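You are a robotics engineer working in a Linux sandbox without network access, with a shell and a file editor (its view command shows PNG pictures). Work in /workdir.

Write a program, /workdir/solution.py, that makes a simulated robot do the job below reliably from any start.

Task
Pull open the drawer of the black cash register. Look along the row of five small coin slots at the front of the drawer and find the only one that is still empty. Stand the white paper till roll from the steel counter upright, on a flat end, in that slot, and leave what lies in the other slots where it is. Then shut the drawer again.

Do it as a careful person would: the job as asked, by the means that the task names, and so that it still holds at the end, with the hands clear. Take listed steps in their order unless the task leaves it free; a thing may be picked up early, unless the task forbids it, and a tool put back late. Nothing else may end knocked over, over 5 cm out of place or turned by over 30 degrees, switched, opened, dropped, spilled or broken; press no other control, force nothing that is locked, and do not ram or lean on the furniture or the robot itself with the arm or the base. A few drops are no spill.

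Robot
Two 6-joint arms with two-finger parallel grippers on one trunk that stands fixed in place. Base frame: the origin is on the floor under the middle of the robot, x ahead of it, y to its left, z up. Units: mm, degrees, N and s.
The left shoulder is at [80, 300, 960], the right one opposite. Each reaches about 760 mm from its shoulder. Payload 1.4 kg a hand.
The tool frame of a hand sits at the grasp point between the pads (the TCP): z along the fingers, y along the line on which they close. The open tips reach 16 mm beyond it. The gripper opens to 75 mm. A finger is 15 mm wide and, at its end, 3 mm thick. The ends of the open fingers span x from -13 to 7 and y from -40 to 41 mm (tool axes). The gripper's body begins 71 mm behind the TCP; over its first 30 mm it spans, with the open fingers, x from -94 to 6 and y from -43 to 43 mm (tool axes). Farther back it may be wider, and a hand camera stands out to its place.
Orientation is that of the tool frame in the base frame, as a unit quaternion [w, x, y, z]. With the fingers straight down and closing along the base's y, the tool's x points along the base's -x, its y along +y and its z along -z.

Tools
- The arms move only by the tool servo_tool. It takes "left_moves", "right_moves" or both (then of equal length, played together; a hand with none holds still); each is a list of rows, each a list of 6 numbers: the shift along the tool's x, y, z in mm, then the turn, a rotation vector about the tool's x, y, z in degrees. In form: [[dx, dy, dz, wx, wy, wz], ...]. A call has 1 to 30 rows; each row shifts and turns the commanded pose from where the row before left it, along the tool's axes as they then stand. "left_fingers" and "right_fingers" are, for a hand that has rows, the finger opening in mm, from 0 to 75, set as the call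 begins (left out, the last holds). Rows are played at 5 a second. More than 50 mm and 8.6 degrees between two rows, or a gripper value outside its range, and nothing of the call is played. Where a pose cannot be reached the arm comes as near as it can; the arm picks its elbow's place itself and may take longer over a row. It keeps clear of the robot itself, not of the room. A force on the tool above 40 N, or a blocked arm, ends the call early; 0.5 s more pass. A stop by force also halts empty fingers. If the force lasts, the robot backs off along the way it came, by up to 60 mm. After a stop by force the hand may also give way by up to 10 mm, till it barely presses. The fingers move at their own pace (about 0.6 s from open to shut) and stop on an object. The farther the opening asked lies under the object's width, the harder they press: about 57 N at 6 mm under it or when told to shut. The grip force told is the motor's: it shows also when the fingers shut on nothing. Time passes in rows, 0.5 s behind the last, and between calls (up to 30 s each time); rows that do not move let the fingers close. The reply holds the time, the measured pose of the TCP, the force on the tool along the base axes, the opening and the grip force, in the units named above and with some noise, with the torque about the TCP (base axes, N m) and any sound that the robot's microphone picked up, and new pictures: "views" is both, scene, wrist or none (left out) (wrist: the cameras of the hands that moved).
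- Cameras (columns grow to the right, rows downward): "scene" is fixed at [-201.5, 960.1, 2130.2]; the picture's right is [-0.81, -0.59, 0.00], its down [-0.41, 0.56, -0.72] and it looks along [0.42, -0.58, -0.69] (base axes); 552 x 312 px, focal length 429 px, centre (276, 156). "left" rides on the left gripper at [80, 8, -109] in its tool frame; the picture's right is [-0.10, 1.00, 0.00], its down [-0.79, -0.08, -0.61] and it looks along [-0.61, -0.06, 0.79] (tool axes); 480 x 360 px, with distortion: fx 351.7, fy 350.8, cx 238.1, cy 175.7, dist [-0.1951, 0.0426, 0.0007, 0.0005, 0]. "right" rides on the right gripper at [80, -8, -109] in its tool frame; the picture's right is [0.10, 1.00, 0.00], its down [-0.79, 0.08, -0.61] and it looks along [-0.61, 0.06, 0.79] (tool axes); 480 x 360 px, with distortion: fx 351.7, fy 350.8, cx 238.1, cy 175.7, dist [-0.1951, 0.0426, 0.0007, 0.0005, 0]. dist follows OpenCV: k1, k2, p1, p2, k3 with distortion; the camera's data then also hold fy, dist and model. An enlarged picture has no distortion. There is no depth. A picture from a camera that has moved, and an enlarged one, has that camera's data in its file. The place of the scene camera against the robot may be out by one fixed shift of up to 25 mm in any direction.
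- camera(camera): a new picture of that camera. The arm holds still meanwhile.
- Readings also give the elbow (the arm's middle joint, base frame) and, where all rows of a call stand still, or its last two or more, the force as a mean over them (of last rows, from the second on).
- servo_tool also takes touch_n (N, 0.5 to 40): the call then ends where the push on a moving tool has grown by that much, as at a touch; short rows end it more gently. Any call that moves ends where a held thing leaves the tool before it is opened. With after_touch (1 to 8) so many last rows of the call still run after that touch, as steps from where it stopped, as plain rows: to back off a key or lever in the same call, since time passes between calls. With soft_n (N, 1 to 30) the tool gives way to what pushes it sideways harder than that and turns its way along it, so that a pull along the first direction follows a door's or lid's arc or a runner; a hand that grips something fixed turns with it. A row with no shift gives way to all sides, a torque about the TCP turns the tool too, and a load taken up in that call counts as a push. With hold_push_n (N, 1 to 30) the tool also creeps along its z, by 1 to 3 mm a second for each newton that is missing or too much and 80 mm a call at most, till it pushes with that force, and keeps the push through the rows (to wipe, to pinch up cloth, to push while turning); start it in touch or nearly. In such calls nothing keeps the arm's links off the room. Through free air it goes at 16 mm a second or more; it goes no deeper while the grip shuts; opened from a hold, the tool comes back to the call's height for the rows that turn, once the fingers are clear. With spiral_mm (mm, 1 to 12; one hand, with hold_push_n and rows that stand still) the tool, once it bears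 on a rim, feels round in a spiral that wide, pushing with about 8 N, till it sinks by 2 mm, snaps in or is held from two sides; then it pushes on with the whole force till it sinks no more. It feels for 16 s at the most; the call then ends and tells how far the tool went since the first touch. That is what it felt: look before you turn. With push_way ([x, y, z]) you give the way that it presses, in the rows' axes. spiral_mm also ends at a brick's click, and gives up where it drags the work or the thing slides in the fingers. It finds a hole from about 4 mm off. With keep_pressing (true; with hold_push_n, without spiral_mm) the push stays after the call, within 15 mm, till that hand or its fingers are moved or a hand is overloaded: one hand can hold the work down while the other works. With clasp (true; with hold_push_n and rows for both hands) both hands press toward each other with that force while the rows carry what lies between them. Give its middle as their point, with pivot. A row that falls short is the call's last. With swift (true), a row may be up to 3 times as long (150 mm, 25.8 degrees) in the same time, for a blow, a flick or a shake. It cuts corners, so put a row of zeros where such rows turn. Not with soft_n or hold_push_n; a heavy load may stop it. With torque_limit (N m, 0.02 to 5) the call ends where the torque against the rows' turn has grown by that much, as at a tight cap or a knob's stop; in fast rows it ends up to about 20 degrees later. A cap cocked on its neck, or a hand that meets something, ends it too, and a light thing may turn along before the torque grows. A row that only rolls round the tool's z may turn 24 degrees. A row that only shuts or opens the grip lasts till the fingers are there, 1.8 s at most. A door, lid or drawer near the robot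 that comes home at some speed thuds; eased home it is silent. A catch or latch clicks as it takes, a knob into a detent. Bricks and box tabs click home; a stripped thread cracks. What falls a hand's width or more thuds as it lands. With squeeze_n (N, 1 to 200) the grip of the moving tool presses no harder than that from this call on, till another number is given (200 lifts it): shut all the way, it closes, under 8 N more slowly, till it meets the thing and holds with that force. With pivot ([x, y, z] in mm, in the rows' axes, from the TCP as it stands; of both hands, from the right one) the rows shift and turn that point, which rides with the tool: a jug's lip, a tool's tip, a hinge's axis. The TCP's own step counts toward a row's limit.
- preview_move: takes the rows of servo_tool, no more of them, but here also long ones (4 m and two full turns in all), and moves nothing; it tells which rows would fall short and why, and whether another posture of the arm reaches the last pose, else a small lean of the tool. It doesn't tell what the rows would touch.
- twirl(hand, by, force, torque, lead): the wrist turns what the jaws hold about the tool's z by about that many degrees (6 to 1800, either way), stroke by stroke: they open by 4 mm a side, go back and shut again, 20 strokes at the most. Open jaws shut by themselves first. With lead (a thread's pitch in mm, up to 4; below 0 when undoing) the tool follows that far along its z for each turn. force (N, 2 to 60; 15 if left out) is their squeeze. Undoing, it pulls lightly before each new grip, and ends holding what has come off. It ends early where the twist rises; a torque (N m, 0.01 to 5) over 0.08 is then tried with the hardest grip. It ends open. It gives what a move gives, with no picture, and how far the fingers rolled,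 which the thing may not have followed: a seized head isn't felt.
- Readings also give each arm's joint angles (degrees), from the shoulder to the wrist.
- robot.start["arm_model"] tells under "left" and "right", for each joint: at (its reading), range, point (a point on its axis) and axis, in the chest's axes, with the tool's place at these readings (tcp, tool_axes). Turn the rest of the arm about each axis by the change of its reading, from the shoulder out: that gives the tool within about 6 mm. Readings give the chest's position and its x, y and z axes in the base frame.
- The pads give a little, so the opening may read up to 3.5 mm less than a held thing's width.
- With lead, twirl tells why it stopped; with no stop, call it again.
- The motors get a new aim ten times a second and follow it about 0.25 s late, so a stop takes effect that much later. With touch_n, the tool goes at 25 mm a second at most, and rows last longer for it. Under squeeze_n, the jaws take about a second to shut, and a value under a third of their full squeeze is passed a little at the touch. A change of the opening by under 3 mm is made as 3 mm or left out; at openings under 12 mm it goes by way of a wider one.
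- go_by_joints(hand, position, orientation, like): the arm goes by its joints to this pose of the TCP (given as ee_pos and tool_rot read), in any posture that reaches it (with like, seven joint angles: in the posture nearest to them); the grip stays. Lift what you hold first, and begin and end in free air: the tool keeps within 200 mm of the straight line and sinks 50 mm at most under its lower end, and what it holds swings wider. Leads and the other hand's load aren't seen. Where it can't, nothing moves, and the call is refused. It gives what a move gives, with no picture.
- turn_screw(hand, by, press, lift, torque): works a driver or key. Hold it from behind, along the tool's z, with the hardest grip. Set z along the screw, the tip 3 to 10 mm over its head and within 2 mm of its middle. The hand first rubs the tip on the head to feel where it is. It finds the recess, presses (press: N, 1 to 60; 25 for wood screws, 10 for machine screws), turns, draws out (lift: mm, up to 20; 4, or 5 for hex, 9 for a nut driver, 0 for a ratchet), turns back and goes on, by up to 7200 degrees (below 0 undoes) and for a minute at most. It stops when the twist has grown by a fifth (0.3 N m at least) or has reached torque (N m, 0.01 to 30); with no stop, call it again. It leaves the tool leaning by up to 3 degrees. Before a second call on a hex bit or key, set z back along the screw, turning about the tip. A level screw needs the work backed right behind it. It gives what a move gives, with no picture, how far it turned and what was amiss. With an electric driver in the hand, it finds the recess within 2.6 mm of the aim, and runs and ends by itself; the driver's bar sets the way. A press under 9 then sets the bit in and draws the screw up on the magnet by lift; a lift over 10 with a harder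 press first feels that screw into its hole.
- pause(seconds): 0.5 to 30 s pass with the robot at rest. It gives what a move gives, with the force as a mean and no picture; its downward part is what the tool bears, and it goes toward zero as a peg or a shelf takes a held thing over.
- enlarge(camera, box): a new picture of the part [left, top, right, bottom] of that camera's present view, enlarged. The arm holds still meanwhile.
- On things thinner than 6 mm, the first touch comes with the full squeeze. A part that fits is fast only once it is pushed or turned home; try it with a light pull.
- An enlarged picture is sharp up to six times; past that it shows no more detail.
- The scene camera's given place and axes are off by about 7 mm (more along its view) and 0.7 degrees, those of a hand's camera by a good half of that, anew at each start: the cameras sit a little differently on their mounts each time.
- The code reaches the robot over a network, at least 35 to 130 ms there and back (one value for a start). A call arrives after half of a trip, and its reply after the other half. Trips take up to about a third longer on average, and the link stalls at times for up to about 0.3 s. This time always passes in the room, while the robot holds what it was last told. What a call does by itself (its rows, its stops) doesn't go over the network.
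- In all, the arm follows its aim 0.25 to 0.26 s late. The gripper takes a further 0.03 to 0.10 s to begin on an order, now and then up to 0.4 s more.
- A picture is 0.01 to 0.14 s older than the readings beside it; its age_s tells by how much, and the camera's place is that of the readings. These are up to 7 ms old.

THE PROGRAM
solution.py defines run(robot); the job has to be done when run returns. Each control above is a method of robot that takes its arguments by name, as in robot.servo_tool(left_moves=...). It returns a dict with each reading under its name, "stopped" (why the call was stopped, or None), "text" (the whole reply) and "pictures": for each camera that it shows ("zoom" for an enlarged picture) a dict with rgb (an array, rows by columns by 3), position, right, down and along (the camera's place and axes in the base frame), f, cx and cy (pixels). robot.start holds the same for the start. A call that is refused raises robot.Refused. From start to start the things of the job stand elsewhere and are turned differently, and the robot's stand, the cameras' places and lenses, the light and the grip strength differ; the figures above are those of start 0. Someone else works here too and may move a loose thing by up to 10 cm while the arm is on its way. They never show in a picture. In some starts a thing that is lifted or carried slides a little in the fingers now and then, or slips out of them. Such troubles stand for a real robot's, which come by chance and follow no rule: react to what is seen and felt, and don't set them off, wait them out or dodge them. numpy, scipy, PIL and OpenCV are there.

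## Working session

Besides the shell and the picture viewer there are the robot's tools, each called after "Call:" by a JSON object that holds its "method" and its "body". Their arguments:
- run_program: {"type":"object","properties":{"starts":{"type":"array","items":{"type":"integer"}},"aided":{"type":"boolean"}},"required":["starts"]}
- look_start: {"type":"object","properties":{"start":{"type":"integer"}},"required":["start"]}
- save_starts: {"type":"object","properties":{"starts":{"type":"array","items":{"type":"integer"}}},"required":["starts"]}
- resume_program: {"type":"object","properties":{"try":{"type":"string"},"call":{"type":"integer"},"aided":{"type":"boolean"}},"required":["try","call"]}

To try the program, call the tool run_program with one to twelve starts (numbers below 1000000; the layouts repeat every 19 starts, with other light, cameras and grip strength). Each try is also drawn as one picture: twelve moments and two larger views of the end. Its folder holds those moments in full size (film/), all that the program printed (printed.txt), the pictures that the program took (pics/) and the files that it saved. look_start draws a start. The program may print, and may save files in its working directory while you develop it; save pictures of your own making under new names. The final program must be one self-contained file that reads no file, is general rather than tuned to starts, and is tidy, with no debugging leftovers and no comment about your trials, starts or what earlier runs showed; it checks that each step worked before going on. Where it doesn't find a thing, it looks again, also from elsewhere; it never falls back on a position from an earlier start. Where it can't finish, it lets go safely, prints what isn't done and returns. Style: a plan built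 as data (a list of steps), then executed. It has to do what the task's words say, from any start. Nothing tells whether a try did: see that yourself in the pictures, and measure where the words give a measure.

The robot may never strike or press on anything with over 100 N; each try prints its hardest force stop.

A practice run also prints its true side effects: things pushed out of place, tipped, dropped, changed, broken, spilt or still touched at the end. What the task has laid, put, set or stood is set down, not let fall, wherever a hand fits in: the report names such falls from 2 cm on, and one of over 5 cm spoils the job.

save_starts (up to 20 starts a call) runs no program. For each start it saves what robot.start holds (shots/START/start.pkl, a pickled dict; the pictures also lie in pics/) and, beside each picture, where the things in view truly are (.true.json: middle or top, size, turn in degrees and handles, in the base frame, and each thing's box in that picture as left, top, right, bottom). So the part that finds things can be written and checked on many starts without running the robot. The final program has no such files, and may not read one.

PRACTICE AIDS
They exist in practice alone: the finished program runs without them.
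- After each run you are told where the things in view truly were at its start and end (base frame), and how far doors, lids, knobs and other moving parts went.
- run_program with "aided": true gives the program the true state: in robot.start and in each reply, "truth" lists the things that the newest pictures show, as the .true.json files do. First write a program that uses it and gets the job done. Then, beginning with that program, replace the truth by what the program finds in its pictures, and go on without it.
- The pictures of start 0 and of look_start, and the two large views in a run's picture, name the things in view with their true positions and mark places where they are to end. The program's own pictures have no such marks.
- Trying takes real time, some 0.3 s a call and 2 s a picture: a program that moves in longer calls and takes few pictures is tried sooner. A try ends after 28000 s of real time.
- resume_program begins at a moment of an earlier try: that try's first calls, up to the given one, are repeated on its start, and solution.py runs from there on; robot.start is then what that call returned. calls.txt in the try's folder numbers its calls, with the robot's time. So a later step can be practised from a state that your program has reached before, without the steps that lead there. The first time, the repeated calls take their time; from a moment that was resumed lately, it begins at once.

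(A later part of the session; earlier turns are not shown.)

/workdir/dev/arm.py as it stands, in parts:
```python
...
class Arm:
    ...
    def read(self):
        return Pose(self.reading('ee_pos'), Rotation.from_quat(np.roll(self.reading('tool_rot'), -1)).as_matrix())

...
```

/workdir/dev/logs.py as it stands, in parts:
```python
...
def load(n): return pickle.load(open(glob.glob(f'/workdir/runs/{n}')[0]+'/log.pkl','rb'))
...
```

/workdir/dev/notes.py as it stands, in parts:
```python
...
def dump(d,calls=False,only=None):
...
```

```bash
cd /workdir && cat dev/arm.py dev/job.py dev/wrap.py
```

```text
# ---------------------------------------------------------------- the arms

FRICTION = np.array([0.2, 0.75, 0.6, 0.4, 0.4, 0.35])  # degrees by which each joint trails its command


class Trouble(Exception):
    """A step did not work."""


def slant(heading, pitch, roll=0.0):
    """Tool axes for fingers that point along a heading, pitched down, closing level, then rolled (degrees)."""
    return rot([0, 0, heading]) @ rot([0, 90 + pitch, 0]) @ rot([0, 0, roll])


class Chain:
    """Kinematics of an arm, in the base frame."""

    def __init__(self, start, side):
        model = {name: np.array(value) for name, value in start['arm_model'][side].items()}
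        chest = Pose(start['chest position'], np.transpose(start['chest axes']))
        self.used = norm(model['axis']) > 0.5
        self.at, self.range = model['at'][self.used], model['range'][self.used]
        self.axis, self.point = unit(model['axis'][self.used]) @ chest.R.T, chest(model['point'][self.used])
        self.tool = Pose(chest(model['tcp']), chest.R @ Rotation.from_matrix(model['tool_axes'].T).as_matrix())

    def forward(self, q):
        p, R = self.tool.p, self.tool.R
        for turn, point in zip(rot(self.axis * (q - self.at)[:, None])[::-1], self.point[::-1]):
            p, R = point + turn @ (p - point), turn @ R
        return Pose(p, R)

    def nearest(self, pose, guess, margin=0.0):
        """The joint angles that come nearest to a pose, and by how much they miss it."""
        low, high = self.range[:, 0] + margin * np.array([3, 3, 24, 3, 3, 1]), self.range[:, 1] - 2 * margin

        def misses(q):
            got = self.forward(q)
            return np.r_[got.p - pose.p, 3 * rotvec(got.R @ pose.R.T)]

        result = least_squares(misses, np.clip(guess, low + 0.1, high - 0.1), bounds=(low, high), max_nfev=40, xtol=1e-5)
        return result.x, norm(result.fun)

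    def inverse(self, pose, guess):
        """Joint angles for a pose, clear of the joints' ends and of the stretched elbow, or None."""
        for start in (guess, self.at):
            q, miss = self.nearest(pose, start, margin=1.0)
            if miss < 0.5:
                return q
        return None


class Arm:
    """One arm. Its methods take and give true poses: the readings, corrected by what the cameras last showed."""

    def __init__(self, robot, side):
        self.robot, self.side, self.reply = robot, side, robot.start
        self.chain = Chain(robot.start, side)
        self.aim, self.lead = self.read, np.zeros(6)
        self.shift, self.turn = np.zeros(3), np.eye(3)
        self.eye = self.read.local(robot.start['pictures'][side]['position'])

    def reading(self, name):
        return np.array(self.reply[f'{self.side}_{name}'], float)

    @property
    def read(self):
        return Pose(self.reading('ee_pos'), Rotation.from_quat(np.roll(self.reading('tool_rot'), -1)).as_matrix())

    @property
    def pose(self):
        return Pose(self.read.p + self.shift, self.turn @ self.read.R)

    @property
    def joints(self):
        return self.chain.nearest(self.read, self.reading('joint angles')[self.chain.used])[0]

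    def as_read(self, pose):
        return Pose(pose.p - self.shift, self.turn.T @ pose.R)

    def reaches(self, pose):
        return self.chain.inverse(self.as_read(pose), self.joints) is not None

    def correct(self, seen, known):
        """Something that was taken to lie at `seen` lies at `known`: the hand is off by as much."""
        self.shift = known(seen.local(self.pose.p)) - self.read.p
        self.turn = known.R @ seen.R.T @ self.turn

    def play(self, poses, fingers=None, **options):
        """Run through commanded poses. Returns why the call was stopped, or None."""
        for first in range(0, len(poses), 30):
            path = [self.aim] + poses[first:first + 30]
            rows = [np.r_[a.local(b.p), rotvec(a.R.T @ b.R)].tolist() for a, b in zip(path, path[1:])]
            orders = {f'{self.side}_moves': rows, **({} if fingers is None else {f'{self.side}_fingers': fingers})}
            self.reply = self.robot.servo_tool(**orders, **options)
            stopped = self.reply['stopped'] or ('out of reach' if 'out of reach' in self.reply['text'] else None)
            self.aim = path[-1]
            if stopped or 'soft_n' in options:
                self.aim, self.lead = self.read, np.zeros(6)
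            if stopped:
                return stopped
        return None

    def follow(self, path, **options):
        """Take the joints through these angles, each led by its sag and by its friction in the way that it turns."""
        q = self.joints
        sag = self.chain.nearest(self.aim, q)[0] - q - FRICTION * self.lead
        poses = []
        for before, after in zip([q] + path, path):
            self.lead = np.clip(self.lead + (after - before) / 0.08, -1, 1)
            poses.append(self.chain.forward(after + sag + FRICTION * self.lead))
        return self.play(poses, **options)

    def move(self, pose, step=26, **options):
        """Go straight to a pose."""
        start, goal = self.read, self.as_read(pose)
        turn = rotvec(goal.R @ start.R.T)
        count = int(max(norm(goal.p - start.p) / step, norm(turn) / min(step / 4, 4.5))) + 1
        path = [self.joints]
        for t in np.arange(1, count + 1) / count:
            path.append(self.chain.nearest(Pose(start.p + t * (goal.p - start.p), rot(t * turn) @ start.R), path[-1])[0])
        return self.follow(path[1:], **options)

    def nudge(self, shift, step=20, **options):
        return self.move(Pose(self.pose.p + shift, self.pose.R), step, **options)

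    def settle(self, pose, within, step=12):
        """Go to a pose, and correct the soft joints till they are within that much of it along each axis."""
        for _ in range(5):
            stopped = self.move(pose, step)
            if stopped or (np.abs(self.pose.p - pose.p) < within).all():
                return stopped
        return None

    def swing(self, pose, **options):
        """Go to a pose along a straight line of the joints."""
        start = self.joints
        end = self.chain.inverse(self.as_read(pose), start)
        if end is None:
            raise Trouble(f'the {self.side} hand cannot reach {pose.p.round()}')
        path, last = [], self.read
        for q in np.linspace(start, end, 300)[1:-1]:
            here = self.chain.forward(q)
            if norm(here.p - last.p) > 25 or norm(rotvec(here.R @ last.R.T)) > 4.2:
                path, last = path + [q], here
        return self.follow(path + [end], **options)

    def grip(self, opening, **options):
        self.play([self.aim] * 4, fingers=opening, **options)
        return float(self.reading('opening'))

    def view(self, picture):
        view = View(picture)
        view.p = self.pose(self.eye)
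        view.R = self.turn @ view.R
        return view

    def look(self):
        self.play([self.aim], views='wrist')
        return self.view(self.reply['pictures'][self.side])

    def look_closer(self, view, points):
        return self.view(enlarge(self.robot, self.side, view, points))


def enlarge(robot, camera, view, points):
    """An enlarged picture of the part of a view that holds these points."""
    uv = view.project(points)
    low = np.clip(uv.min(0) - 8, 0, view.size - 30)
    high = np.clip(uv.max(0) + 8, low + 30, view.size)
    return robot.enlarge(camera=camera, box=[int(v) for v in np.r_[low, high]])['pictures']['zoom']


# ---------------------------------------------------------------- the job

REGISTER_VIEWS = [Pose([474, -295, 1290], slant(45, 13, 131)), Pose([420, -200, 1230], slant(15, 15, 100))]
ROLL_VIEWS = [Pose([325, 295, 1130], slant(-12, 60, 10)), Pose([237, 373, 1189], slant(20, 40, 96)),
              Pose([234, 213, 1166], slant(-33, 39, -108))]
HANDLE_AXES, HANDLE_HEIGHT, HANDLE_GAP = slant(0, 13, 88), 59, 54


def check(condition, trouble):
    if not condition:
        raise Trouble(trouble)


def freely(stopped):
    check(not stopped, f'a move was cut short: {stopped}')


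def upright(pose):
    """The pose stood level on the counter."""
    return Pose([*pose.p[:2], COUNTER], rot([0, 0, np.degrees(np.arctan2(pose.R[1, 0], pose.R[0, 0]))]))


def levelling(axis):
    """The small turn that makes an axis vertical."""
    return rot(np.degrees(np.cross(axis, UP)))


class Job:
    def __init__(self, robot):
        self.robot, self.left, self.right = robot, Arm(robot, 'left'), Arm(robot, 'right')
        self.register = self.slot = self.roll = self.held = self.handle_bias = None
        self.opening = 0.0

    def drawer(self, point):
        return self.register(np.array(point, float) - [self.opening, 0, 0])

    def at_handle(self, shift):
        along = np.clip(-100 - self.register.p[1], -40, 40)
        return Pose(self.drawer(np.add([0, along, HANDLE_HEIGHT], shift)), self.register.R @ HANDLE_AXES)

    def raise_hands(self, attempt):
        for hand in (self.left, self.right):
            hand.eye += camera_offset(View(self.robot.start['pictures'][hand.side]), hand.read)[0]
            freely(hand.move(Pose(hand.pose.p + [-10, 0, 160], slant(0, 68))))
        freely(self.left.move(ROLL_VIEWS[0]))

    def sight_keys(self):
        view = self.right.look()
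        seen = spot_keypad(view)
        if seen is None:
            return None
        seen = fit_register(view, seen)[0]
        closer = self.right.look_closer(view, seen(KEYS.mean(0) + 1.35 * (KEYS - KEYS.mean(0))))
        seen, _, share, _ = fit_register(closer, seen)
        note('keys', share=share, p=seen.p, r=rotvec(seen.R))
        return seen if share > 0.6 else None

    def find_register(self, attempt):
        freely(self.right.swing(REGISTER_VIEWS[attempt % len(REGISTER_VIEWS)]))
        seen = self.sight_keys()
        check(seen, 'the register is not to be seen')
        self.register = upright(seen)
        self.right.correct(seen, self.register)

    def feel_forward(self, goal, force):
        """Push the right hand on toward a pose till something holds it. Returns how far it stays short."""
        short = np.inf
        for _ in range(6):
            stopped = self.right.move(goal, 5, touch_n=force)
            before, short = short, (goal.p - self.right.pose.p) @ self.register.R[:, 0]
            if not stopped or before - short < 2.5:
                break
        return short

    def grip_handle(self):
        """Slip the upper finger in between the handle and the top of the drawer's front, and grip."""
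        hand, rise = self.right, 0
        for _ in range(5):
            freely(hand.move(self.at_handle([-70, 0, rise]), fingers=HANDLE_GAP))
            freely(hand.settle(self.at_handle([-45, 0, rise]), 4))
            freely(hand.settle(self.at_handle([-30, 0, rise]), 3))
            depth = 25 - self.feel_forward(self.at_handle([25, 0, rise]), 9)
            note('touch', p=self.register.local(hand.pose.p), rise=rise)
            if depth < -12:
                rise += 8
                continue
            width = hand.grip(0)
            note('grip', w=width, p=self.register.local(hand.pose.p))
            if 20 < width < 34:
                return
            hand.grip(HANDLE_GAP)
            rise -= 8
        raise Trouble('the handle is not in the fingers')

    def open_drawer(self, attempt):
        hand = self.right
        freely(hand.swing(self.at_handle([-120, 30, 160]), fingers=HANDLE_GAP))
        seen = self.sight_keys()
        if seen is not None:
            hand.correct(seen, self.register)
        note('right bias', s=hand.shift, r=rotvec(hand.turn))
        self.grip_handle()
        start, out = hand.pose, -self.register.R[:, 0]
        way = next(way for way in range(288, 0, -6) if hand.reaches(Pose(start.p + way * out, start.R)))
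        freely(hand.nudge(way * out, 14, soft_n=8))
        self.opening = norm(hand.pose.p - start.p)
        note('pulled', way=way, d=hand.pose.p - start.p, w=float(hand.reading('opening')), f=hand.reading('contact_force'))
        self.handle_bias = hand.shift + self.at_handle([0, 0, 0]).p - hand.pose.p, hand.turn
        hand.grip(HANDLE_GAP)
        freely(hand.nudge(30 * out))
        freely(hand.nudge([30, 0, 130]))

    def watch(self, y):
        """Take the right hand's camera to where it sees into the slot at that y."""
        freely(self.right.swing(Pose(self.drawer([SLOT_X - 47, y - 207, 306]), self.register.R @ slant(56, 20, 142)), fingers=0))
        view = self.right.look()
        seen = spot_keypad(view) or self.register
        seen = fit_register(view, seen)[0]
        seen, opening, keys, dividers = fit_register(view, seen, self.opening, (10, 8, 5, 3, 3, 2))
        note('drawer', keys=keys, div=dividers, o=opening, p=seen.p, r=rotvec(seen.R))
        check(dividers > 0.6, 'the dividers are not to be seen')
        self.opening = opening
        self.right.correct(seen, self.register)
        return self.right.view(self.right.reply['pictures']['right'])

    def find_slot(self, attempt):
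        contents = slot_contents(self.watch(SLOT_Y[1]), Pose(self.drawer([0, 0, 0]), self.register.R))
        note('contents', c=contents)
        self.slot = SLOT_Y[contents.argmin()]

    def sight_roll(self, near):
        hand = self.left
        seen = track_roll(hand.look(), self.roll, UP, 25) if near else spot_roll(hand.look(), COUNTER + ROLL_HALF)
        check(seen, 'the roll is not to be seen')
        note('roll', c=seen.centre, a=seen.axis * 57.3, m=tuple(seen[2:]))
        check(seen.outline > 0.6 and seen.contrast > 0.3, 'the roll is not where it was')
        check(seen.axis[2] > 0.9, 'the roll lies')
        turn = levelling(seen.axis)
        self.roll = np.append((hand.pose.p + turn @ (seen.centre - hand.pose.p))[:2], COUNTER + ROLL_HALF)
        hand.correct(Pose(seen.centre, np.eye(3)), Pose(self.roll, turn))

    def heading(self, point):
        x, y, _ = point - self.left.chain.point[0]
        return np.clip(np.degrees(np.arctan2(y, x)), -40, 40)

    def pick_roll(self, attempt):
        hand = self.left
        if attempt:
            hand.grip(75)
            freely(hand.nudge([-20, 0, 60]))
            freely(hand.move(ROLL_VIEWS[0]))
        self.sight_roll(False)
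        for back, up in ((100, 55), (50, 25), (2, 0)):
            heading, top = self.heading(self.roll), self.roll + [0, 0, ROLL_HALF - 3]
            pitch = next((t for t in np.arange(44, 25, -1.5) if hand.reaches(Pose(top, slant(heading, t)))), None)
            check(pitch, 'the roll is out of reach')
            pose = Pose(top + rot([0, 0, heading]) @ [-back, 0, up], slant(heading, pitch))
            freely(hand.settle(pose, 2 + up / 8, 26 if up > 50 else 10))
            if up:
                self.sight_roll(True)
        width = hand.grip(0)
        note('grasp', w=width, rel=rot([0, 0, -heading]) @ (hand.pose.p - self.roll), pitch=pitch)
        check(42 < width < 53, 'the roll is not in the fingers')
        self.held = hand.pose.local(self.roll) * [1, 0, 1], UP @ hand.pose.R
        freely(hand.nudge([0, 0, 25], 8))

    def holding(self, centre, heading):
        """The left hand's pose that has the roll upright at a place, or as nearly upright as the arm can."""
        offset, axis = self.held
        axes = slant(heading, np.degrees(np.arctan2(axis[2], axis[0])) % 360 - 180)
        axes = levelling(axes @ axis) @ axes
        for lean in np.arange(0, 16, 1.5):
            leant = rot(-lean * axes[:, 1]) @ axes
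            if self.left.reaches(Pose(centre - leant @ offset, leant)):
                if lean: note('lean', t=lean)
                return Pose(centre - leant @ offset, leant)
        raise Trouble('the slot is out of reach')

    def sight_held(self):
        hand = self.left
        centre, axis = hand.pose(self.held[0]), hand.pose.R @ self.held[1]
        view = self.right.look()
        seen = track_roll(view, centre, axis, 35)
        seen = fit_roll(self.right.look_closer(view, seen.centre + grid(*[[-35, 35]] * 3)), seen.centre, seen.axis)
        note('observed', c=seen.centre - self.drawer([SLOT_X, self.slot, SLOT_FLOOR + 25]), d=seen.centre - centre, a=seen.axis * 57.3, m=tuple(seen[2:]))
        check(seen.outline > 0.4, 'the roll in the hand is not to be seen')
        hand.correct(Pose(centre, np.eye(3)), Pose(seen.centre, rot(np.degrees(np.cross(axis, seen.axis)))))
        return seen

    def place_roll(self, attempt):
        hand = self.left
        seat = self.drawer([SLOT_X - 2, self.slot, SLOT_FLOOR + ROLL_HALF])
        freely(hand.move(self.holding(np.array([(self.roll[0] + min(self.roll[0], seat[0])) / 2, self.roll[1], seat[2] + 77]),
                                      self.heading(self.roll)), 20))
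        heading = self.heading(seat)
        for up in (77, 55, 45):
            freely(hand.settle(self.holding(seat + [0, 0, up], heading), [4, 1.5, 4] if up < 50 else 8, 20))
            self.sight_held()
        for up in (25, -2):
            freely(hand.move(self.holding(seat + [0, 0, up], heading), 4))
            height = (hand.pose(self.held[0]) - seat)[2]
            note('down', h=hand.pose(self.held[0]) - seat, f=hand.reading('contact_force'))
            check(height < up + 9, 'the roll does not go into the slot')
        hand.grip(58)
        freely(hand.nudge([0, 0, 25], 8))
        freely(hand.nudge(-60 * hand.pose.R[:, 2], fingers=75))
        freely(hand.move(ROLL_VIEWS[0]))
        view = self.right.look()
        seen = fit_roll(self.right.look_closer(view, seat + grid(*[[-45, 45]] * 3)), seat, UP)
        note('observed', c=seen.centre - seat, a=seen.axis * 57.3, m=tuple(seen[2:]))

    def shut_drawer(self, attempt):
        hand = self.right
        hand.shift, hand.turn = self.handle_bias
        freely(hand.swing(self.at_handle([-10, 0, 130])))
        freely(hand.move(self.at_handle([-32, 0, 50])))
        freely(hand.settle(self.at_handle([-32, 0, 0]), 4))
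        self.opening = 0
        freely(hand.move(self.at_handle([-35, 0, 0]), 12))
        short = self.feel_forward(self.at_handle([5, 0, 0]), 18)
        note('shut', short=short, p=self.register.local(hand.pose.p))
        freely(hand.move(self.at_handle([-100, 0, 0])))
        freely(hand.nudge([0, 0, 100]))


Step = namedtuple('Step', 'aim action attempts')
PLAN = [
    Step('raise the hands', Job.raise_hands, 1),
    Step('find the register', Job.find_register, 2),
    Step('pull the drawer open', Job.open_drawer, 1),
    Step('find the empty slot', Job.find_slot, 1),
    Step('pick up the roll', Job.pick_roll, 3),
    Step('stand the roll in the slot', Job.place_roll, 1),
    Step('shut the drawer', Job.shut_drawer, 1),
]


def run(robot):
    job = Job(robot)
    for step in PLAN:
        for attempt in range(step.attempts):
            try:
                step.action(job, attempt)
                break
            except Trouble as trouble:
                print(f'{step.aim}: {trouble}')
        else:
            job.left.look(); job.right.look()
            return


import pickle as _pickle
np.set_printoptions(precision=1, suppress=True, linewidth=200)
_LOG = []


def note(tag, **kw):
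    _LOG.append(('note', tag, kw))


class _Spy:
    def __init__(self, robot):
        self._r, self.start, self.Refused = robot, robot.start, robot.Refused
        _LOG.append(('start', {}, robot.start))

    def __getattr__(self, name):
        def call(**kw):
            r = getattr(self._r, name)(**kw)
            _LOG.append((name, kw, r))
            return r
        return call


_run = run


def run(robot):
    try:
        _run(_Spy(robot))
    finally:
        _pickle.dump(_LOG, open('log.pkl', 'wb'))
```

```bash
cd /workdir && ls runs | tail -12 && ls runs/018_start3* runs/018_start0* 2>/dev/null | head -30; cat dev/lib.py dev/notes.py dev/aims.py dev/tok.py dev/sheet.py
```

```text
017_start2
017_start5
018_start0
018_start1
018_start10
018_start17
018_start3
018_start4
018_start6
018_start7
018_start8
018_start9
runs/018_start0:
calls.txt
film
film.png
log.pkl
pics
printed.txt
solution.py

runs/018_start3:
calls.txt
film
film.png
log.pkl
pics
printed.txt
solution.py
import sys,glob,pickle,time
sys.path.insert(0,'/workdir/dev')
exec(open('/workdir/dev/vision.py').read()+open('/workdir/dev/arm.py').read())
from PIL import Image
np.set_printoptions(precision=1,suppress=True,linewidth=200)
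def calls(d):
    d=glob.glob('/workdir/runs/'+d)[0]
    L=pickle.load(open(d+'/log.pkl','rb')); return [L[0][2]]+[b for k,a,b in L[1:] if k!='note']
def draw(v,pieces,matched,k=2,gamma=0.7):
    im=cv2.resize((255*(v.rgb/255)**gamma).astype(np.uint8),None,fx=k,fy=k,interpolation=cv2.INTER_CUBIC)
    for (a,b,_),m in zip(v.project(pieces),matched):
        if np.abs([a,b]).max()<3000: cv2.line(im,tuple(((a+.5)*k*16-8).astype(int)),tuple(((b+.5)*k*16-8).astype(int)),(0,160,255) if m else (255,0,0),1,cv2.LINE_AA,4)
    return im
def show(ims,cols,scale=1):
    w=max(i.shape[1] for i in ims); h=max(i.shape[0] for i in ims)
    W=np.zeros((h*((len(ims)+cols-1)//cols),w*cols,3),np.uint8)
    for k,i in enumerate(ims): W[h*(k//cols):h*(k//cols)+i.shape[0],w*(k%cols):w*(k%cols)+i.shape[1]]=i
    if scale!=1: W=cv2.resize(W,None,fx=scale,fy=scale,interpolation=cv2.INTER_AREA)
    Image.fromarray(W).save('/workdir/tmp/a.png')
import sys,pickle,glob,numpy as np
np.set_printoptions(precision=1,suppress=True,linewidth=200)
def fmt(v):
    if isinstance(v,(float,np.floating)): return f'{v:.2f}'
    if isinstance(v,tuple): return '('+','.join(fmt(x) for x in v)+')'
    return str(v)
def dump(d,calls=False,only=None):
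    L=pickle.load(open(d+'/log.pkl','rb')); n=0; truth={}
    for k,a,b in L:
        if k=='note':
            if only is None or a in only: print(f'  [{n}]',a,' '.join(f'{x}={fmt(y)}' for x,y in b.items() if x not in('R','pose')), (truth if a in('observed','pulled','held') else ''))
        elif k!='start':
            n+=1
            for t in b.get('truth') or []:
                if 'roll' in t['name']: truth['roll']=(t['centre'],t['tilt'])
                if 'drawer' in t['name']: truth['dr']=t['now']
            if k=='servo_tool' and(calls or b['stopped']):
                s='left' if 'left_moves' in a else 'right'
                print(n,s,len(a[s+'_moves']),b['time_s'],b[s+'_ee_pos'],b[s+'_contact_force'],b[s+'_opening'],np.round(b[s+'_joint angles']).astype(int).tolist(),b['stopped'])
if __name__=='__main__':
    only=[a[2:].split(',') for a in sys.argv if a.startswith('-o')]
    for p in sys.argv[1:]:
        if p[0]!='-':
            for d in sorted(glob.glob('/workdir/runs/'+p)): print('==',d[14:]); dump(d,'-c' in sys.argv,only[0] if only else None)
exec(open('/workdir/dev/lib.py').read())
def rd(r,s): return Pose(r[s+'_ee_pos'],Rotation.from_quat(np.roll(r[s+'_tool_rot'],-1)).as_matrix())
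d=glob.glob('/workdir/runs/'+sys.argv[1])[0]; s=sys.argv[2]; lo,hi=map(int,sys.argv[3:5])
L=pickle.load(open(d+'/log.pkl','rb')); st=L[0][2]; C=Chain(st,s); aim=rd(st,s); n=0
for k,a,b in L[1:]:
    if k=='note': continue
    n+=1
    if k=='servo_tool' and s+'_moves' in a:
        for r in a[s+'_moves']: aim=Pose(aim(r[:3]),aim.R@rot(r[3:]))
        qj=np.array(b[s+'_joint angles'])[C.used]; P=rd(b,s); q,_=C.nearest(P,qj); c,m=C.nearest(aim,q)
        if lo<=n<=hi: print(n,'aim',aim.p,'read',P.p,'d',aim.p-P.p,'rot',rotvec(aim.R@P.R.T),'q',q,'c-q',c-q,round(m,1),b[s+'_contact_force'], [l for l in b['text'].split('\n') if 'reach' in l or 'row' in l])
        if b['stopped'] or 'out of reach' in b['text'] or 'soft_n' in a: aim=P
exec(open('/workdir/dev/lib.py').read())
for d in sorted(glob.glob('/workdir/runs/'+sys.argv[1])):
    C=calls(d.split('/')[-1]); o=[]; last=None
    for n,b in enumerate(C):
        T=b.get('truth') or []
        dr=[t for t in T if 'drawer' in t['name']]; tk=[t['centre'][0] for t in T if 'token' in t['name']]; r=[t['centre'] for t in T if 'roll' in t['name']]
        if dr:
            x0=dr[0]['centre'][0]-169+86
            s=(round(dr[0]['now']),round(np.mean(tk)-x0) if tk else None, round(r[0][0]-x0) if r and abs(r[0][2]-948)<3 and r[0][1]<30 else None)
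            if s!=last: o.append(f'{n}:{s}'); last=s
        for l in b.get('text','').split('\n'):
            if 'sound' in l or 'thud' in l or 'click' in l: o.append(f'{n}:{l[:70]}')
    print(d[-7:],' '.join(o))
import sys,glob
from PIL import Image, ImageDraw
def sheet(fs,out,cols=3,gamma=0.7,scale=1):
    ims=[Image.open(f).convert('RGB') for f in fs]
    w=max(i.size[0] for i in ims); h=max(i.size[1] for i in ims)
    W=Image.new('RGB',(w*cols,h*((len(ims)+cols-1)//cols)))
    for k,(f,im) in enumerate(zip(fs,ims)):
        im=im.point(lambda v:int(255*(v/255)**gamma))
        ImageDraw.Draw(im).text((4,4),'/'.join([f.split('/')[1] if f.count('/')>1 else '',f.split('/')[-1]]),fill='yellow')
        W.paste(im,(w*(k%cols),h*(k//cols)))
    if scale!=1: W=W.resize((int(W.size[0]*scale),int(W.size[1]*scale)),Image.LANCZOS)
    W.save(out)
if __name__=='__main__':
    a=sys.argv[1:]; cols=3; gamma=0.7; scale=1
    while a[0].startswith('-'):
        if a[0]=='-c': cols=int(a[1])
        if a[0]=='-g': gamma=float(a[1])
        if a[0]=='-s': scale=float(a[1])
        a=a[2:]
    sheet(a,'tmp/a.png',cols,gamma,scale)
```

View /workdir/runs/018_start0/film.png

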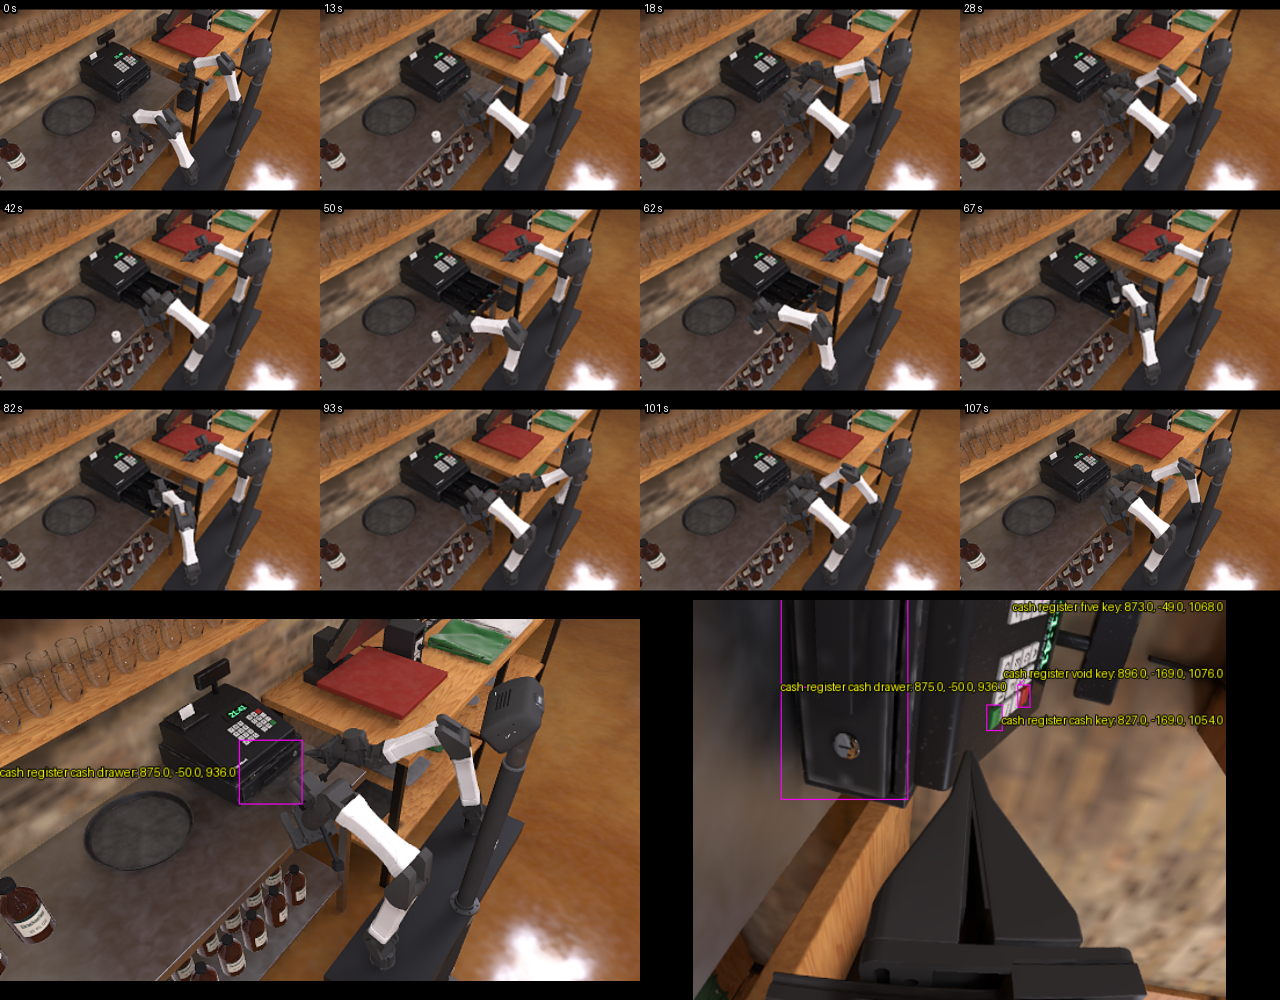

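```bash
cd /workdir && cat > dev/layouts.py <<'E'
exec(open('/workdir/dev/lib.py').read())
import json
for s in range(19):
    T=json.load(open(glob.glob(f'/workdir/shots/{s}/pics/*scene*.true.json')[0]))
    if s==0: print(json.dumps(T)[:1800])
    T=T if isinstance(T,list) else T.get('things',T)
    o=[]
    for t in T:
        if 'roll' in t['name'] or 'register' in t['name'] and 'drawer' not in t['name']: o.append((t['name'][:12],t.get('centre') or t.get('top'),t.get('turn')))
    print(s,o)
E
python3 dev/layouts.py; python3 - <<'E'
import pickle,numpy as np
s=pickle.load(open('/workdir/shots/0/start.pkl','rb'))
print(s['arm_model']['left'])
print([k for k in s])
E
```

```text
{"time_s": 0.0, "things": [{"name": "cash register cash drawer", "centre": [875.0, -50.0, 936.0], "handles": [[706.0, -50.0, 956.0]], "moves": "slides", "axis": [-1.0, 0.0, 0.0], "now": 0.0, "shut_open": [0.0, 300.0], "box": [206, 104, 260, 159]}, {"name": "till roll", "centre": [551.0, 361.0, 925.0], "size": [50.0, 50.0, 50.0], "yaw": 143.0, "tilt": 0, "foot_top_z": [900.0, 950.0], "box": [193, 209, 209, 230]}]}
0 [('till roll', [551.0, 361.0, 925.0], None)]
1 [('till roll', [611.0, 147.0, 925.0], None), ('cash registe', [777.0, -219.0, 1054.0], None)]
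2 [('till roll', [518.0, 290.0, 925.0], None)]
3 [('till roll', [666.0, 126.0, 925.0], None)]
4 [('till roll', [642.0, 190.0, 925.0], None)]
5 [('till roll', [526.0, 261.0, 925.0], None)]
6 [('till roll', [601.0, 195.0, 925.0], None)]
7 [('till roll', [622.0, 305.0, 925.0], None)]
8 [('till roll', [572.0, 174.0, 925.0], None)]
9 [('till roll', [616.0, 215.0, 925.0], None)]
10 [('till roll', [556.0, 355.0, 925.0], None)]
11 [('till roll', [554.0, 225.0, 925.0], None)]
12 [('till roll', [467.0, 249.0, 925.0], None), ('cash registe', [777.0, -169.0, 1054.0], None)]
13 [('till roll', [478.0, 211.0, 925.0], None), ('cash registe', [777.0, -269.0, 1054.0], None)]
14 [('till roll', [569.0, 320.0, 925.0], None)]
15 [('till roll', [631.0, 282.0, 925.0], None)]
16 [('till roll', [640.0, 258.0, 925.0], None)]
17 [('till roll', [569.0, 252.0, 925.0], None)]
18 [('till roll', [605.0, 196.0, 925.0], None)]
{'at': [0.3, 26.72, 0.0, 93.31, 59.83, 90.25, -0.27], 'range': [[-148.0, 173.0], [-88.0, 118.0], [0.0, 0.0], [2.0, 175.0], [-88.0, 88.0], [2.0, 178.0], [-118.0, 118.0]], 'point': [[60.0, 300.0, -40.9], [80.0, 299.9, 0.0], [80.0, 299.9, 0.0], [198.7, 299.3, 235.8], [440.8, 298.0, 165.1], [480.5, 297.8, 91.2], [441.1, 298.2, 55.8]], 'axis': [[0.0, 0.0, -1.0], [0.0052, 1.0, 0.0], [0.0, 0.0, 0.0], [0.0052, 1.0, 0.0], [0.0052, 1.0, 0.0], [1.0, -0.0052, 0.0024], [-0.0024, -0.0043, 1.0]], 'slides': [False, False, False, False, False, False, False], 'tcp': [397.4, 299.2, -75.3], 'tool_axes': [[-1.0, 0.0098, -0.0024], [0.0098, 0.9999, 0.0043], [0.0024, 0.0043, -1.0]]}
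['stopped', 'text', 'time_s', 'left_ee_pos', 'left_tool_rot', 'left_contact_force', 'left_ft_torque', 'left_opening', 'left_grip_force', 'left_joint angles', 'left_elbow', 'right_ee_pos', 'right_tool_rot', 'right_contact_force', 'right_ft_torque', 'right_opening', 'right_grip_force', 'right_joint angles', 'right_elbow', 'chest position', 'chest axes', 'pictures', 'arm_model']
```

```bash
cd /workdir && cat > dev/layouts.py <<'E'
exec(open('/workdir/dev/lib.py').read())
import json
L={}
for s in range(19):
    d={}
    for f in glob.glob(f'/workdir/shots/{s}/pics/*.true.json'):
        for t in json.load(open(f))['things']:
            if 'roll' in t['name']: d['roll']=t['centre']
            if 'drawer' in t['name']: d['handle']=t['handles'][0]; d['axis']=t['axis']
    L[s]=d; print(s,d)
pickle.dump(L,open('/workdir/tmp/layouts.pkl','wb'))
E
python3 dev/layouts.py; python3 dev/notes.py -c '018_start3' | cut -c1-200
```

```text
0 {'handle': [706.0, -50.0, 956.0], 'axis': [-1.0, 0.0, 0.0], 'roll': [551.0, 361.0, 925.0]}
1 {'handle': [656.0, -100.0, 956.0], 'axis': [-1.0, 0.0, 0.0], 'roll': [611.0, 147.0, 925.0]}
2 {'handle': [706.0, -100.0, 956.0], 'axis': [-1.0, 0.0, 0.0], 'roll': [518.0, 290.0, 925.0]}
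3 {'handle': [706.0, -150.0, 956.0], 'axis': [-1.0, 0.0, 0.0], 'roll': [666.0, 126.0, 925.0]}
4 {'handle': [756.0, -50.0, 956.0], 'axis': [-1.0, 0.0, 0.0], 'roll': [642.0, 190.0, 925.0]}
5 {'handle': [656.0, -100.0, 956.0], 'axis': [-1.0, 0.0, 0.0], 'roll': [526.0, 261.0, 925.0]}
6 {'handle': [706.0, -100.0, 956.0], 'axis': [-1.0, 0.0, 0.0], 'roll': [601.0, 195.0, 925.0]}
7 {'handle': [706.0, -100.0, 956.0], 'axis': [-1.0, 0.0, 0.0], 'roll': [622.0, 305.0, 925.0]}
8 {'handle': [706.0, -150.0, 956.0], 'axis': [-1.0, 0.0, 0.0], 'roll': [572.0, 174.0, 925.0]}
9 {'handle': [706.0, -100.0, 956.0], 'axis': [-1.0, 0.0, 0.0], 'roll': [616.0, 215.0, 925.0]}
10 {'handle': [656.0, -50.0, 956.0], 'axis': [-1.0, 0.0, 0.0], 'roll': [556.0, 355.0, 925.0]}
11 {'handle': [706.0, -100.0, 956.0], 'axis': [-1.0, 0.0, 0.0], 'roll': [554.0, 225.0, 925.0]}
12 {'handle': [656.0, -50.0, 956.0], 'axis': [-1.0, 0.0, 0.0], 'roll': [467.0, 249.0, 925.0]}
13 {'handle': [656.0, -150.0, 956.0], 'axis': [-1.0, 0.0, 0.0], 'roll': [478.0, 211.0, 925.0]}
14 {'handle': [706.0, -100.0, 956.0], 'axis': [-1.0, 0.0, 0.0], 'roll': [569.0, 320.0, 925.0]}
15 {'handle': [706.0, -100.0, 956.0], 'axis': [-1.0, 0.0, 0.0], 'roll': [631.0, 282.0, 925.0]}
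16 {'handle': [706.0, -100.0, 956.0], 'axis': [-1.0, 0.0, 0.0], 'roll': [640.0, 258.0, 925.0]}
17 {'handle': [756.0, -100.0, 956.0], 'axis': [-1.0, 0.0, 0.0], 'roll': [569.0, 252.0, 925.0]}
18 {'handle': [706.0, -100.0, 956.0], 'axis': [-1.0, 0.0, 0.0], 'roll': [605.0, 196.0, 925.0]}
== 018_start3
1 left 7 2.4 [384.4, 301.1, 1053.1] [3.5, 1.0, 1.0] 75.1 [0, 2, 0, 86, 69, 90, 0] None
2 right 7 4.7 [388.3, -299.7, 1047.1] [0.3, 1.0, -2.1] 75.1 [0, 3, 0, 87, 68, 90, 0] None
3 left 6 6.5 [326.3, 293.9, 1131.7] [-0.7, -0.4, -3.0] 75.1 [1, -10, 0, 79, 81, 84, -20] None
4 right 27 12.6 [479.6, -296.4, 1286.4] [2.7, -1.5, 4.1] 75.1 [-23, 10, 0, 67, 46, 25, 101] None
5 right 1 13.4 [479.7, -296.4, 1286.3] [1.3, -1.0, 2.9] 75.1 [-23, 10, 0, 67, 46, 25, 101] None
  [6] keys share=0.93 p=[ 721.3 -157.7  916.3] r=[-1.8 -4.3  1. ] 
7 right 14 17.4 [569.0, -79.8, 1116.6] [0.6, -1.2, 4.0] 54.0 [27, 11, 0, 106, -16, 116, 90] None
8 right 1 18.2 [569.0, -79.7, 1117.1] [0.0, -0.5, 1.6] 54.0 [27, 11, 0, 106, -16, 116, 90] None
  [9] keys share=0.91 p=[ 726.4 -149.5  905.2] r=[2.2 2.8 0.4] 
  [9] right bias s=[ 12.5 -13.9 -17.9] r=[-0.4  1.5  0.7] 
10 right 7 21.4 [640.1, -105.4, 979.0] [-4.7, -0.7, 1.1] 54.0 [20, 34, 0, 106, -39, 109, 92] None
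11 right 2 22.4 [662.4, -103.7, 979.7] [-6.4, -1.1, 1.7] 54.0 [19, 38, 0, 99, -35, 108, 92] None
12 right 2 23.4 [678.2, -104.3, 976.2] [-5.5, -1.5, -0.3] 54.0 [18, 41, 0, 95, -34, 108, 92] None
13 right 11 25.9 [712.7, -102.7, 978.8] [-0.3, 1.2, -0.1] 54.0 [17, 47, 0, 82, -27, 106, 92] stopped in row 9 (right hand): the force on the tool changed by as much as was asked; the commanded pose no
14 right 5 27.0 [712.7, -102.5, 978.9] [0.5, -1.0, 0.7] 54.0 [17, 47, 0, 82, -27, 106, 92] stopped in row 2 (right hand): the force on the tool changed by as much as was asked; the commanded pose now 
  [14] touch p=[ 4.6 41.2 61. ] rise=0 
15 right 4 28.6 [713.0, -101.4, 982.4] [-1.8, -0.4, 0.8] 44.6 [17, 47, 0, 82, -28, 106, 93] None
  [15] grip w=44.60 p=[ 5.  42.3 64.5] 
16 right 4 30.2 [712.6, -101.4, 981.1] [-1.8, -0.7, -0.1] 53.6 [17, 47, 0, 82, -28, 106, 93] None
17 right 3 31.4 [638.6, -108.1, 962.2] [6.6, 2.0, -2.0] 53.6 [20, 36, 0, 107, -40, 109, 92] None
18 right 3 32.6 [663.3, -101.5, 972.0] [-5.7, -2.4, 1.2] 53.6 [19, 39, 0, 99, -37, 108, 92] None
19 right 2 33.8 [678.8, -106.4, 970.2] [-9.2, -2.3, 1.2] 53.6 [18, 42, 0, 95, -34, 107, 92] None
20 right 11 35.7 [701.0, -103.7, 970.7] [-1.4, -0.2, 0.6] 53.6 [18, 46, 0, 87, -30, 107, 92] stopped in row 7 (right hand): the force on the tool changed by as much as was asked; the commanded pose no
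21 right 7 36.8 [701.0, -103.6, 970.7] [-0.6, 1.0, 0.2] 53.6 [18, 46, 0, 87, -30, 107, 92] stopped in row 2 (right hand): the force on the tool changed by as much as was asked; the commanded pose now 
  [21] touch p=[-7.1 40.3 52.8] rise=-8 
22 right 4 38.4 [702.1, -102.8, 976.1] [0.1, 1.0, 0.5] 28.4 [18, 46, 0, 87, -31, 107, 93] None
  [22] grip w=28.40 p=[-6.  41.1 58.2] 
23 right 21 43.3 [410.0, -100.1, 974.0] [4.7, 5.4, 1.0] 27.7 [39, 0, 0, 158, -56, 127, 99] None
  [23] pulled way=288 d=[-292.1    2.7   -2.1] w=27.70 f=[4.7 5.4 1. ] {'dr': 291.4, 'roll': ([666.0, 126.0, 925.0], 0)}
24 right 4 44.9 [410.7, -105.4, 974.1] [1.1, 1.5, -1.2] 53.6 [39, 0, 0, 158, -55, 128, 97] None
25 right 2 46.0 [380.5, -111.6, 971.6] [3.2, 1.6, -1.4] 53.6 [43, -7, 0, 163, -51, 134, 99] None
26 right 7 48.0 [412.0, -102.2, 1103.2] [-1.1, -0.5, -4.8] 53.6 [40, -21, 0, 137, -13, 130, 97] None
27 right 19 52.4 [453.6, -297.5, 1237.3] [-4.8, 5.9, -5.3] 0.0 [-25, 15, 0, 62, 74, 22, 81] None
28 right 1 53.2 [453.5, -297.5, 1237.4] [-3.3, 4.0, -3.3] 0.0 [-25, 15, 0, 62, 74, 22, 81] None
  [28] drawer keys=0.92 div=1.00 o=291.00 p=[ 722.2 -168.5  897. ] r=[-1.4 -2.7  1.4] 
  [28] contents c=[212.8  55.5 240.7 140.  158.2] 
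29 left 1 54.5 [326.7, 294.3, 1132.8] [0.8, -0.4, -0.5] 75.1 [1, -10, 0, 79, 81, 84, -20] None
  [29] roll c=[642.5 114.2 877.9] a=[ 3.3 -2.6 57.1] m=(1.00,1.00,0.55) 
30 left 13 60.4 [561.6, 140.2, 971.6] [-8.0, 3.3, -3.5] 75.1 [18, 30, 0, 75, 35, 92, 0] None
31 left 1 61.3 [562.1, 132.8, 981.1] [10.3, -3.1, 1.2] 75.1 [19, 29, 0, 76, 33, 91, -1] None
32 left 1 62.1 [561.7, 132.5, 981.4] [5.2, -1.6, 1.4] 75.1 [19, 29, 0, 76, 33, 91, -1] None
  [32] roll c=[674.5 125.  931.1] a=[-0.7 -2.3 57.3] m=(0.88,1.00,0.53) 
33 left 7 64.6 [623.2, 137.2, 957.8] [-4.7, 1.0, 0.0] 75.1 [17, 42, 0, 61, 32, 94, -2] None
34 left 1 65.4 [624.2, 137.7, 958.2] [-4.9, 1.3, -0.8] 75.1 [17, 42, 0, 61, 32, 94, -2] None
  [34] roll c=[675.8 127.9 925.4] a=[ 0.5 -0.3 57.3] m=(0.97,0.88,0.53) 
35 left 6 67.6 [676.2, 128.8, 928.2] [-3.5, 0.4, 0.6] 75.1 [17, 65, 0, 24, 46, 93, -3] None
36 left 1 68.4 [678.7, 125.5, 958.3] [4.0, -0.8, 0.3] 75.1 [17, 58, 0, 33, 40, 94, -2] None
37 left 3 69.6 [667.9, 131.0, 907.0] [8.6, -3.7, 2.9] 75.1 [17, 66, 0, 26, 47, 93, -3] None
38 left 3 70.9 [676.0, 127.3, 947.8] [10.3, -3.1, 0.4] 75.1 [17, 59, 0, 33, 40, 94, -2] None
39 left 2 71.9 [670.5, 129.2, 912.1] [9.8, -2.7, 0.9] 75.1 [17, 66, 0, 25, 47, 94, -2] None
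40 left 4 73.5 [678.4, 127.1, 935.1] [0.3, -0.2, 1.1] 45.7 [17, 64, 0, 25, 45, 93, -3] None
  [40] grasp w=45.70 rel=[ 2.2 -0.  24.1] pitch=41.00 
41 left 4 74.7 [675.3, 128.0, 955.8] [-5.4, 0.8, 0.6] 45.7 [17, 66, 0, 17, 51, 93, -3] None
42 left 4 76.3 [673.1, 128.6, 947.6] [-4.3, 0.6, -0.4] 74.9 [17, 67, 0, 17, 52, 93, -3] None
43 left 4 77.8 [647.2, 130.6, 994.1] [7.5, -1.9, 1.0] 74.9 [17, 59, 0, 21, 56, 94, -2] None
44 left 15 81.5 [334.2, 295.3, 1140.5] [-1.8, -1.1, -4.8] 74.9 [4, -6, 0, 74, 84, 90, -20] None
45 left 1 82.3 [333.2, 295.8, 1138.7] [-1.7, -1.0, -6.1] 74.9 [4, -6, 0, 74, 84, 91, -20] None
  [45] roll c=[675.   94.1 975.9] a=[-3.7  2.7 57.1] m=(1.00,1.00,0.56) 
46 left 13 88.3 [567.1, 135.3, 1003.0] [-9.2, 3.4, -3.6] 74.9 [19, 28, 0, 74, 33, 92, -1] None
47 left 1 89.1 [567.2, 135.3, 1003.3] [-4.3, 1.9, -2.1] 74.9 [19, 28, 0, 74, 33, 92, -1] None
  [47] roll c=[668.8 125.6 897.3] a=[ 3.1 -2.6 57.2] m=(0.81,1.00,0.53) 
48 left 8 91.6 [624.8, 133.0, 956.6] [-5.3, 1.1, -0.6] 74.9 [18, 42, 0, 62, 31, 93, -2] None
49 left 1 92.4 [624.8, 133.1, 956.7] [-4.6, 1.2, -1.5] 74.9 [18, 42, 0, 62, 31, 93, -2] None
  [49] roll c=[676.5 127.  926.2] a=[ 0.5 -0.3 57.3] m=(1.00,1.00,0.53) 
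50 left 6 94.6 [671.6, 128.5, 923.5] [-5.2, 0.6, -1.1] 74.9 [17, 62, 0, 31, 43, 94, -2] None
51 left 2 95.7 [679.6, 125.2, 937.2] [6.8, -3.5, 1.6] 74.9 [17, 63, 0, 29, 42, 93, -2] None
52 left 1 96.5 [669.5, 129.7, 931.9] [-0.5, -0.3, -1.6] 74.9 [17, 60, 0, 35, 41, 94, -2] None
53 left 1 97.3 [675.6, 125.5, 938.3] [4.5, -2.1, 3.2] 74.9 [17, 62, 0, 29, 43, 93, -2] None
54 left 1 98.2 [673.6, 129.1, 921.4] [-6.9, 3.3, -1.2] 74.9 [17, 64, 0, 27, 45, 94, -2] None
55 left 4 100.0 [674.2, 129.7, 921.1] [-5.8, 1.3, -0.1] 45.9 [17, 64, 0, 29, 44, 94, -2] None
  [55] grasp w=45.90 rel=[-3.3  2.1 10.2] pitch=41.00 
56 left 4 101.5 [668.2, 131.3, 954.2] [1.1, -0.5, -1.3] 45.9 [17, 62, 0, 25, 49, 94, -2] None
57 left 6 104.0 [590.2, 127.6, 1018.6] [-8.1, 3.0, -5.5] 45.9 [20, 37, 0, 56, 44, 96, 0] stopped in row 6 (left hand): the arm was blocked; the commanded pose is now the measured one
58 left 1 104.8 [589.1, 128.4, 1016.5] [-8.0, 3.1, -5.6] 45.9 [20, 37, 0, 56, 44, 96, 0] None
59 right 1 105.6 [454.3, -298.0, 1238.4] [-0.1, 0.6, -0.3] 0.0 [-25, 16, 0, 62, 74, 22, 81] None
```

```bash
cd /workdir && cp dev/job.py dev/job_018.py && cp dev/arm.py dev/arm_018.py && python3 dev/notes.py -oobserved,down,lean,grasp '018_start17' '018_start4' | cut -c1-220; ls runs/018_start4/pics | tr '\n' ' '
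```

```text
== 018_start17
13 right 11 25.2 [741.5, -95.0, 990.4] [-0.9, 0.3, 1.5] 54.0 [17, 54, 0, 72, -28, 105, 95] stopped in row 8 (right hand): the force on the tool changed by as much as was asked; the commanded pose now lies on the row's li
14 right 5 26.3 [741.6, -94.6, 990.5] [-0.6, 0.5, 0.8] 54.0 [17, 54, 0, 72, -28, 104, 95] stopped in row 1 (right hand): the force on the tool changed by as much as was asked; the commanded pose now lies on the row's lin
  [29] grasp w=48.80 rel=[-1.7  0.7 23.4] pitch=44.00 
  [31] lean t=7.50 
  [34] observed c=[ 6.9 -8.2 81.7] d=[10.4 -8.5  0.5] a=[-6.   3.8 56.9] m=(0.75,0.00,0.44) {'dr': 285.4, 'roll': ([563.0, -45.0, 1030.0], 8)}
  [34] lean t=1.50 
  [37] observed c=[-1.6 -0.  51.3] d=[-1.  -0.8 -4.3] a=[-0.8  1.7 57.3] m=(0.72,0.00,0.43) {'dr': 285.4, 'roll': ([554.0, -38.0, 1000.0], 2)}
  [43] observed c=[-4.5  0.9 46.5] d=[-0.3  1.7 -0.3] a=[-0.5 -0.2 57.3] m=(0.72,0.00,0.42) {'dr': 285.4, 'roll': ([551.0, -36.0, 995.0], 1)}
  [44] down h=[ 1.1  0.4 30.5] f=[ 9.5 -5.6  3.5] 
  [45] down h=[ 0.5 -1.3 -1. ] f=[ 9.  -5.1  3.1] 
  [51] observed c=[ 4.8  0.5 -0.1] a=[-0.3 -0.7 57.3] m=(0.62,1.00,0.57) {'dr': 285.3, 'roll': ([558.0, -37.0, 948.0], 0)}
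56 right 8 99.4 [721.1, -94.1, 993.5] [1.1, 0.6, 1.2] 0.0 [18, 50, 0, 80, -33, 105, 94] stopped in row 5 (right hand): the force on the tool changed by as much as was asked; the commanded pose now lies on the row's line,
57 right 6 100.6 [721.4, -94.0, 993.4] [1.3, 0.9, 0.1] 0.0 [18, 50, 0, 80, -32, 106, 94] stopped in row 2 (right hand): the force on the tool changed by as much as was asked; the commanded pose now lies on the row's line
== 018_start4
13 right 11 26.0 [751.2, -91.9, 972.4] [0.7, -0.7, -0.2] 54.0 [17, 58, 0, 66, -22, 105, 95] stopped in row 8 (right hand): the force on the tool changed by as much as was asked; the commanded pose now lies on the row's l
14 right 6 27.1 [751.3, -91.7, 972.4] [-0.9, 0.2, 0.5] 54.0 [17, 58, 0, 66, -22, 105, 95] stopped in row 2 (right hand): the force on the tool changed by as much as was asked; the commanded pose now lies on the row's lin
  [30] grasp w=48.10 rel=[-1.2 -0.5 22.4] pitch=44.00 
  [35] observed c=[-6.1  6.6 71.6] d=[-5.2  7.2 -3.3] a=[-1.6 -0.9 57.3] m=(0.69,0.00,0.40) {'dr': 288.1, 'roll': ([547.0, 20.0, 1020.0], 1)}
  [38] observed c=[-2.  -1.2 57. ] d=[-1.  -1.5  0.6] a=[-0.4  0.4 57.3] m=(0.69,0.00,0.42) {'dr': 288.1, 'roll': ([551.0, 12.0, 1005.0], 1)}
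  [41] observed c=[-3.  -0.4 41.5] d=[-0.1 -0.8 -0.4] a=[ 0.6 -0.5 57.3] m=(0.69,0.00,0.36) {'dr': 288.1, 'roll': ([550.0, 13.0, 989.0], 1)}
  [42] down h=[-1.1 -0.9 25.2] f=[11.  -7.1  3.5] 
  [43] down h=[ 1.8 -0.5  0.5] f=[ 4.  -3.   1.6] 
  [49] observed c=[ 2.2  0.8 -0.4] a=[-0.3 -0.6 57.3] m=(0.59,1.00,0.57) {'dr': 287.8, 'roll': ([553.0, 13.0, 948.0], 0)}
54 right 9 99.3 [731.9, -89.1, 977.7] [0.7, 0.2, 1.8] 0.0 [18, 53, 0, 74, -26, 106, 95] stopped in row 6 (right hand): the force on the tool changed by as much as was asked; the commanded pose now lies on the row's line,
55 right 6 100.5 [732.1, -88.9, 977.4] [1.2, 0.8, 0.2] 0.0 [18, 53, 0, 74, -25, 106, 95] stopped in row 2 (right hand): the force on the tool changed by as much as was asked; the commanded pose now lies on the row's line
000_left.json 000_left.png 000_right.json 000_right.png 000_scene.json 000_scene.png 007_right.json 007_right.png 008_zoom.json 008_zoom.png 010_right.json 010_right.png 012_zoom.json 012_zoom.png 027_right.json 027_right.png 028_left.json 028_left.png 032_left.json 032_left.png 034_left.json 034_left.png 043_right.json 043_right.png 044_zoom.json 044_zoom.png 046_right.json 046_right.png 048_zoom.json 048_zoom.png 050_right.json 050_right.png 051_zoom.json 051_zoom.png 060_right.json 060_right.png 061_zoom.json 061_zoom.png 
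```

```bash
cd /workdir && python3 dev/sheet.py -c 3 -g 0.55 runs/018_start4/pics/{028_left,034_left,050_right,051_zoom,060_right,061_zoom}.png; ls runs/018_start4/film
```

```text
00_0s.png
01_7s.png
02_18s.png
03_24s.png
04_42s.png
05_50s.png
06_63s.png
07_69s.png
08_80s.png
09_89s.png
10_104s.png
11_104s.png
```

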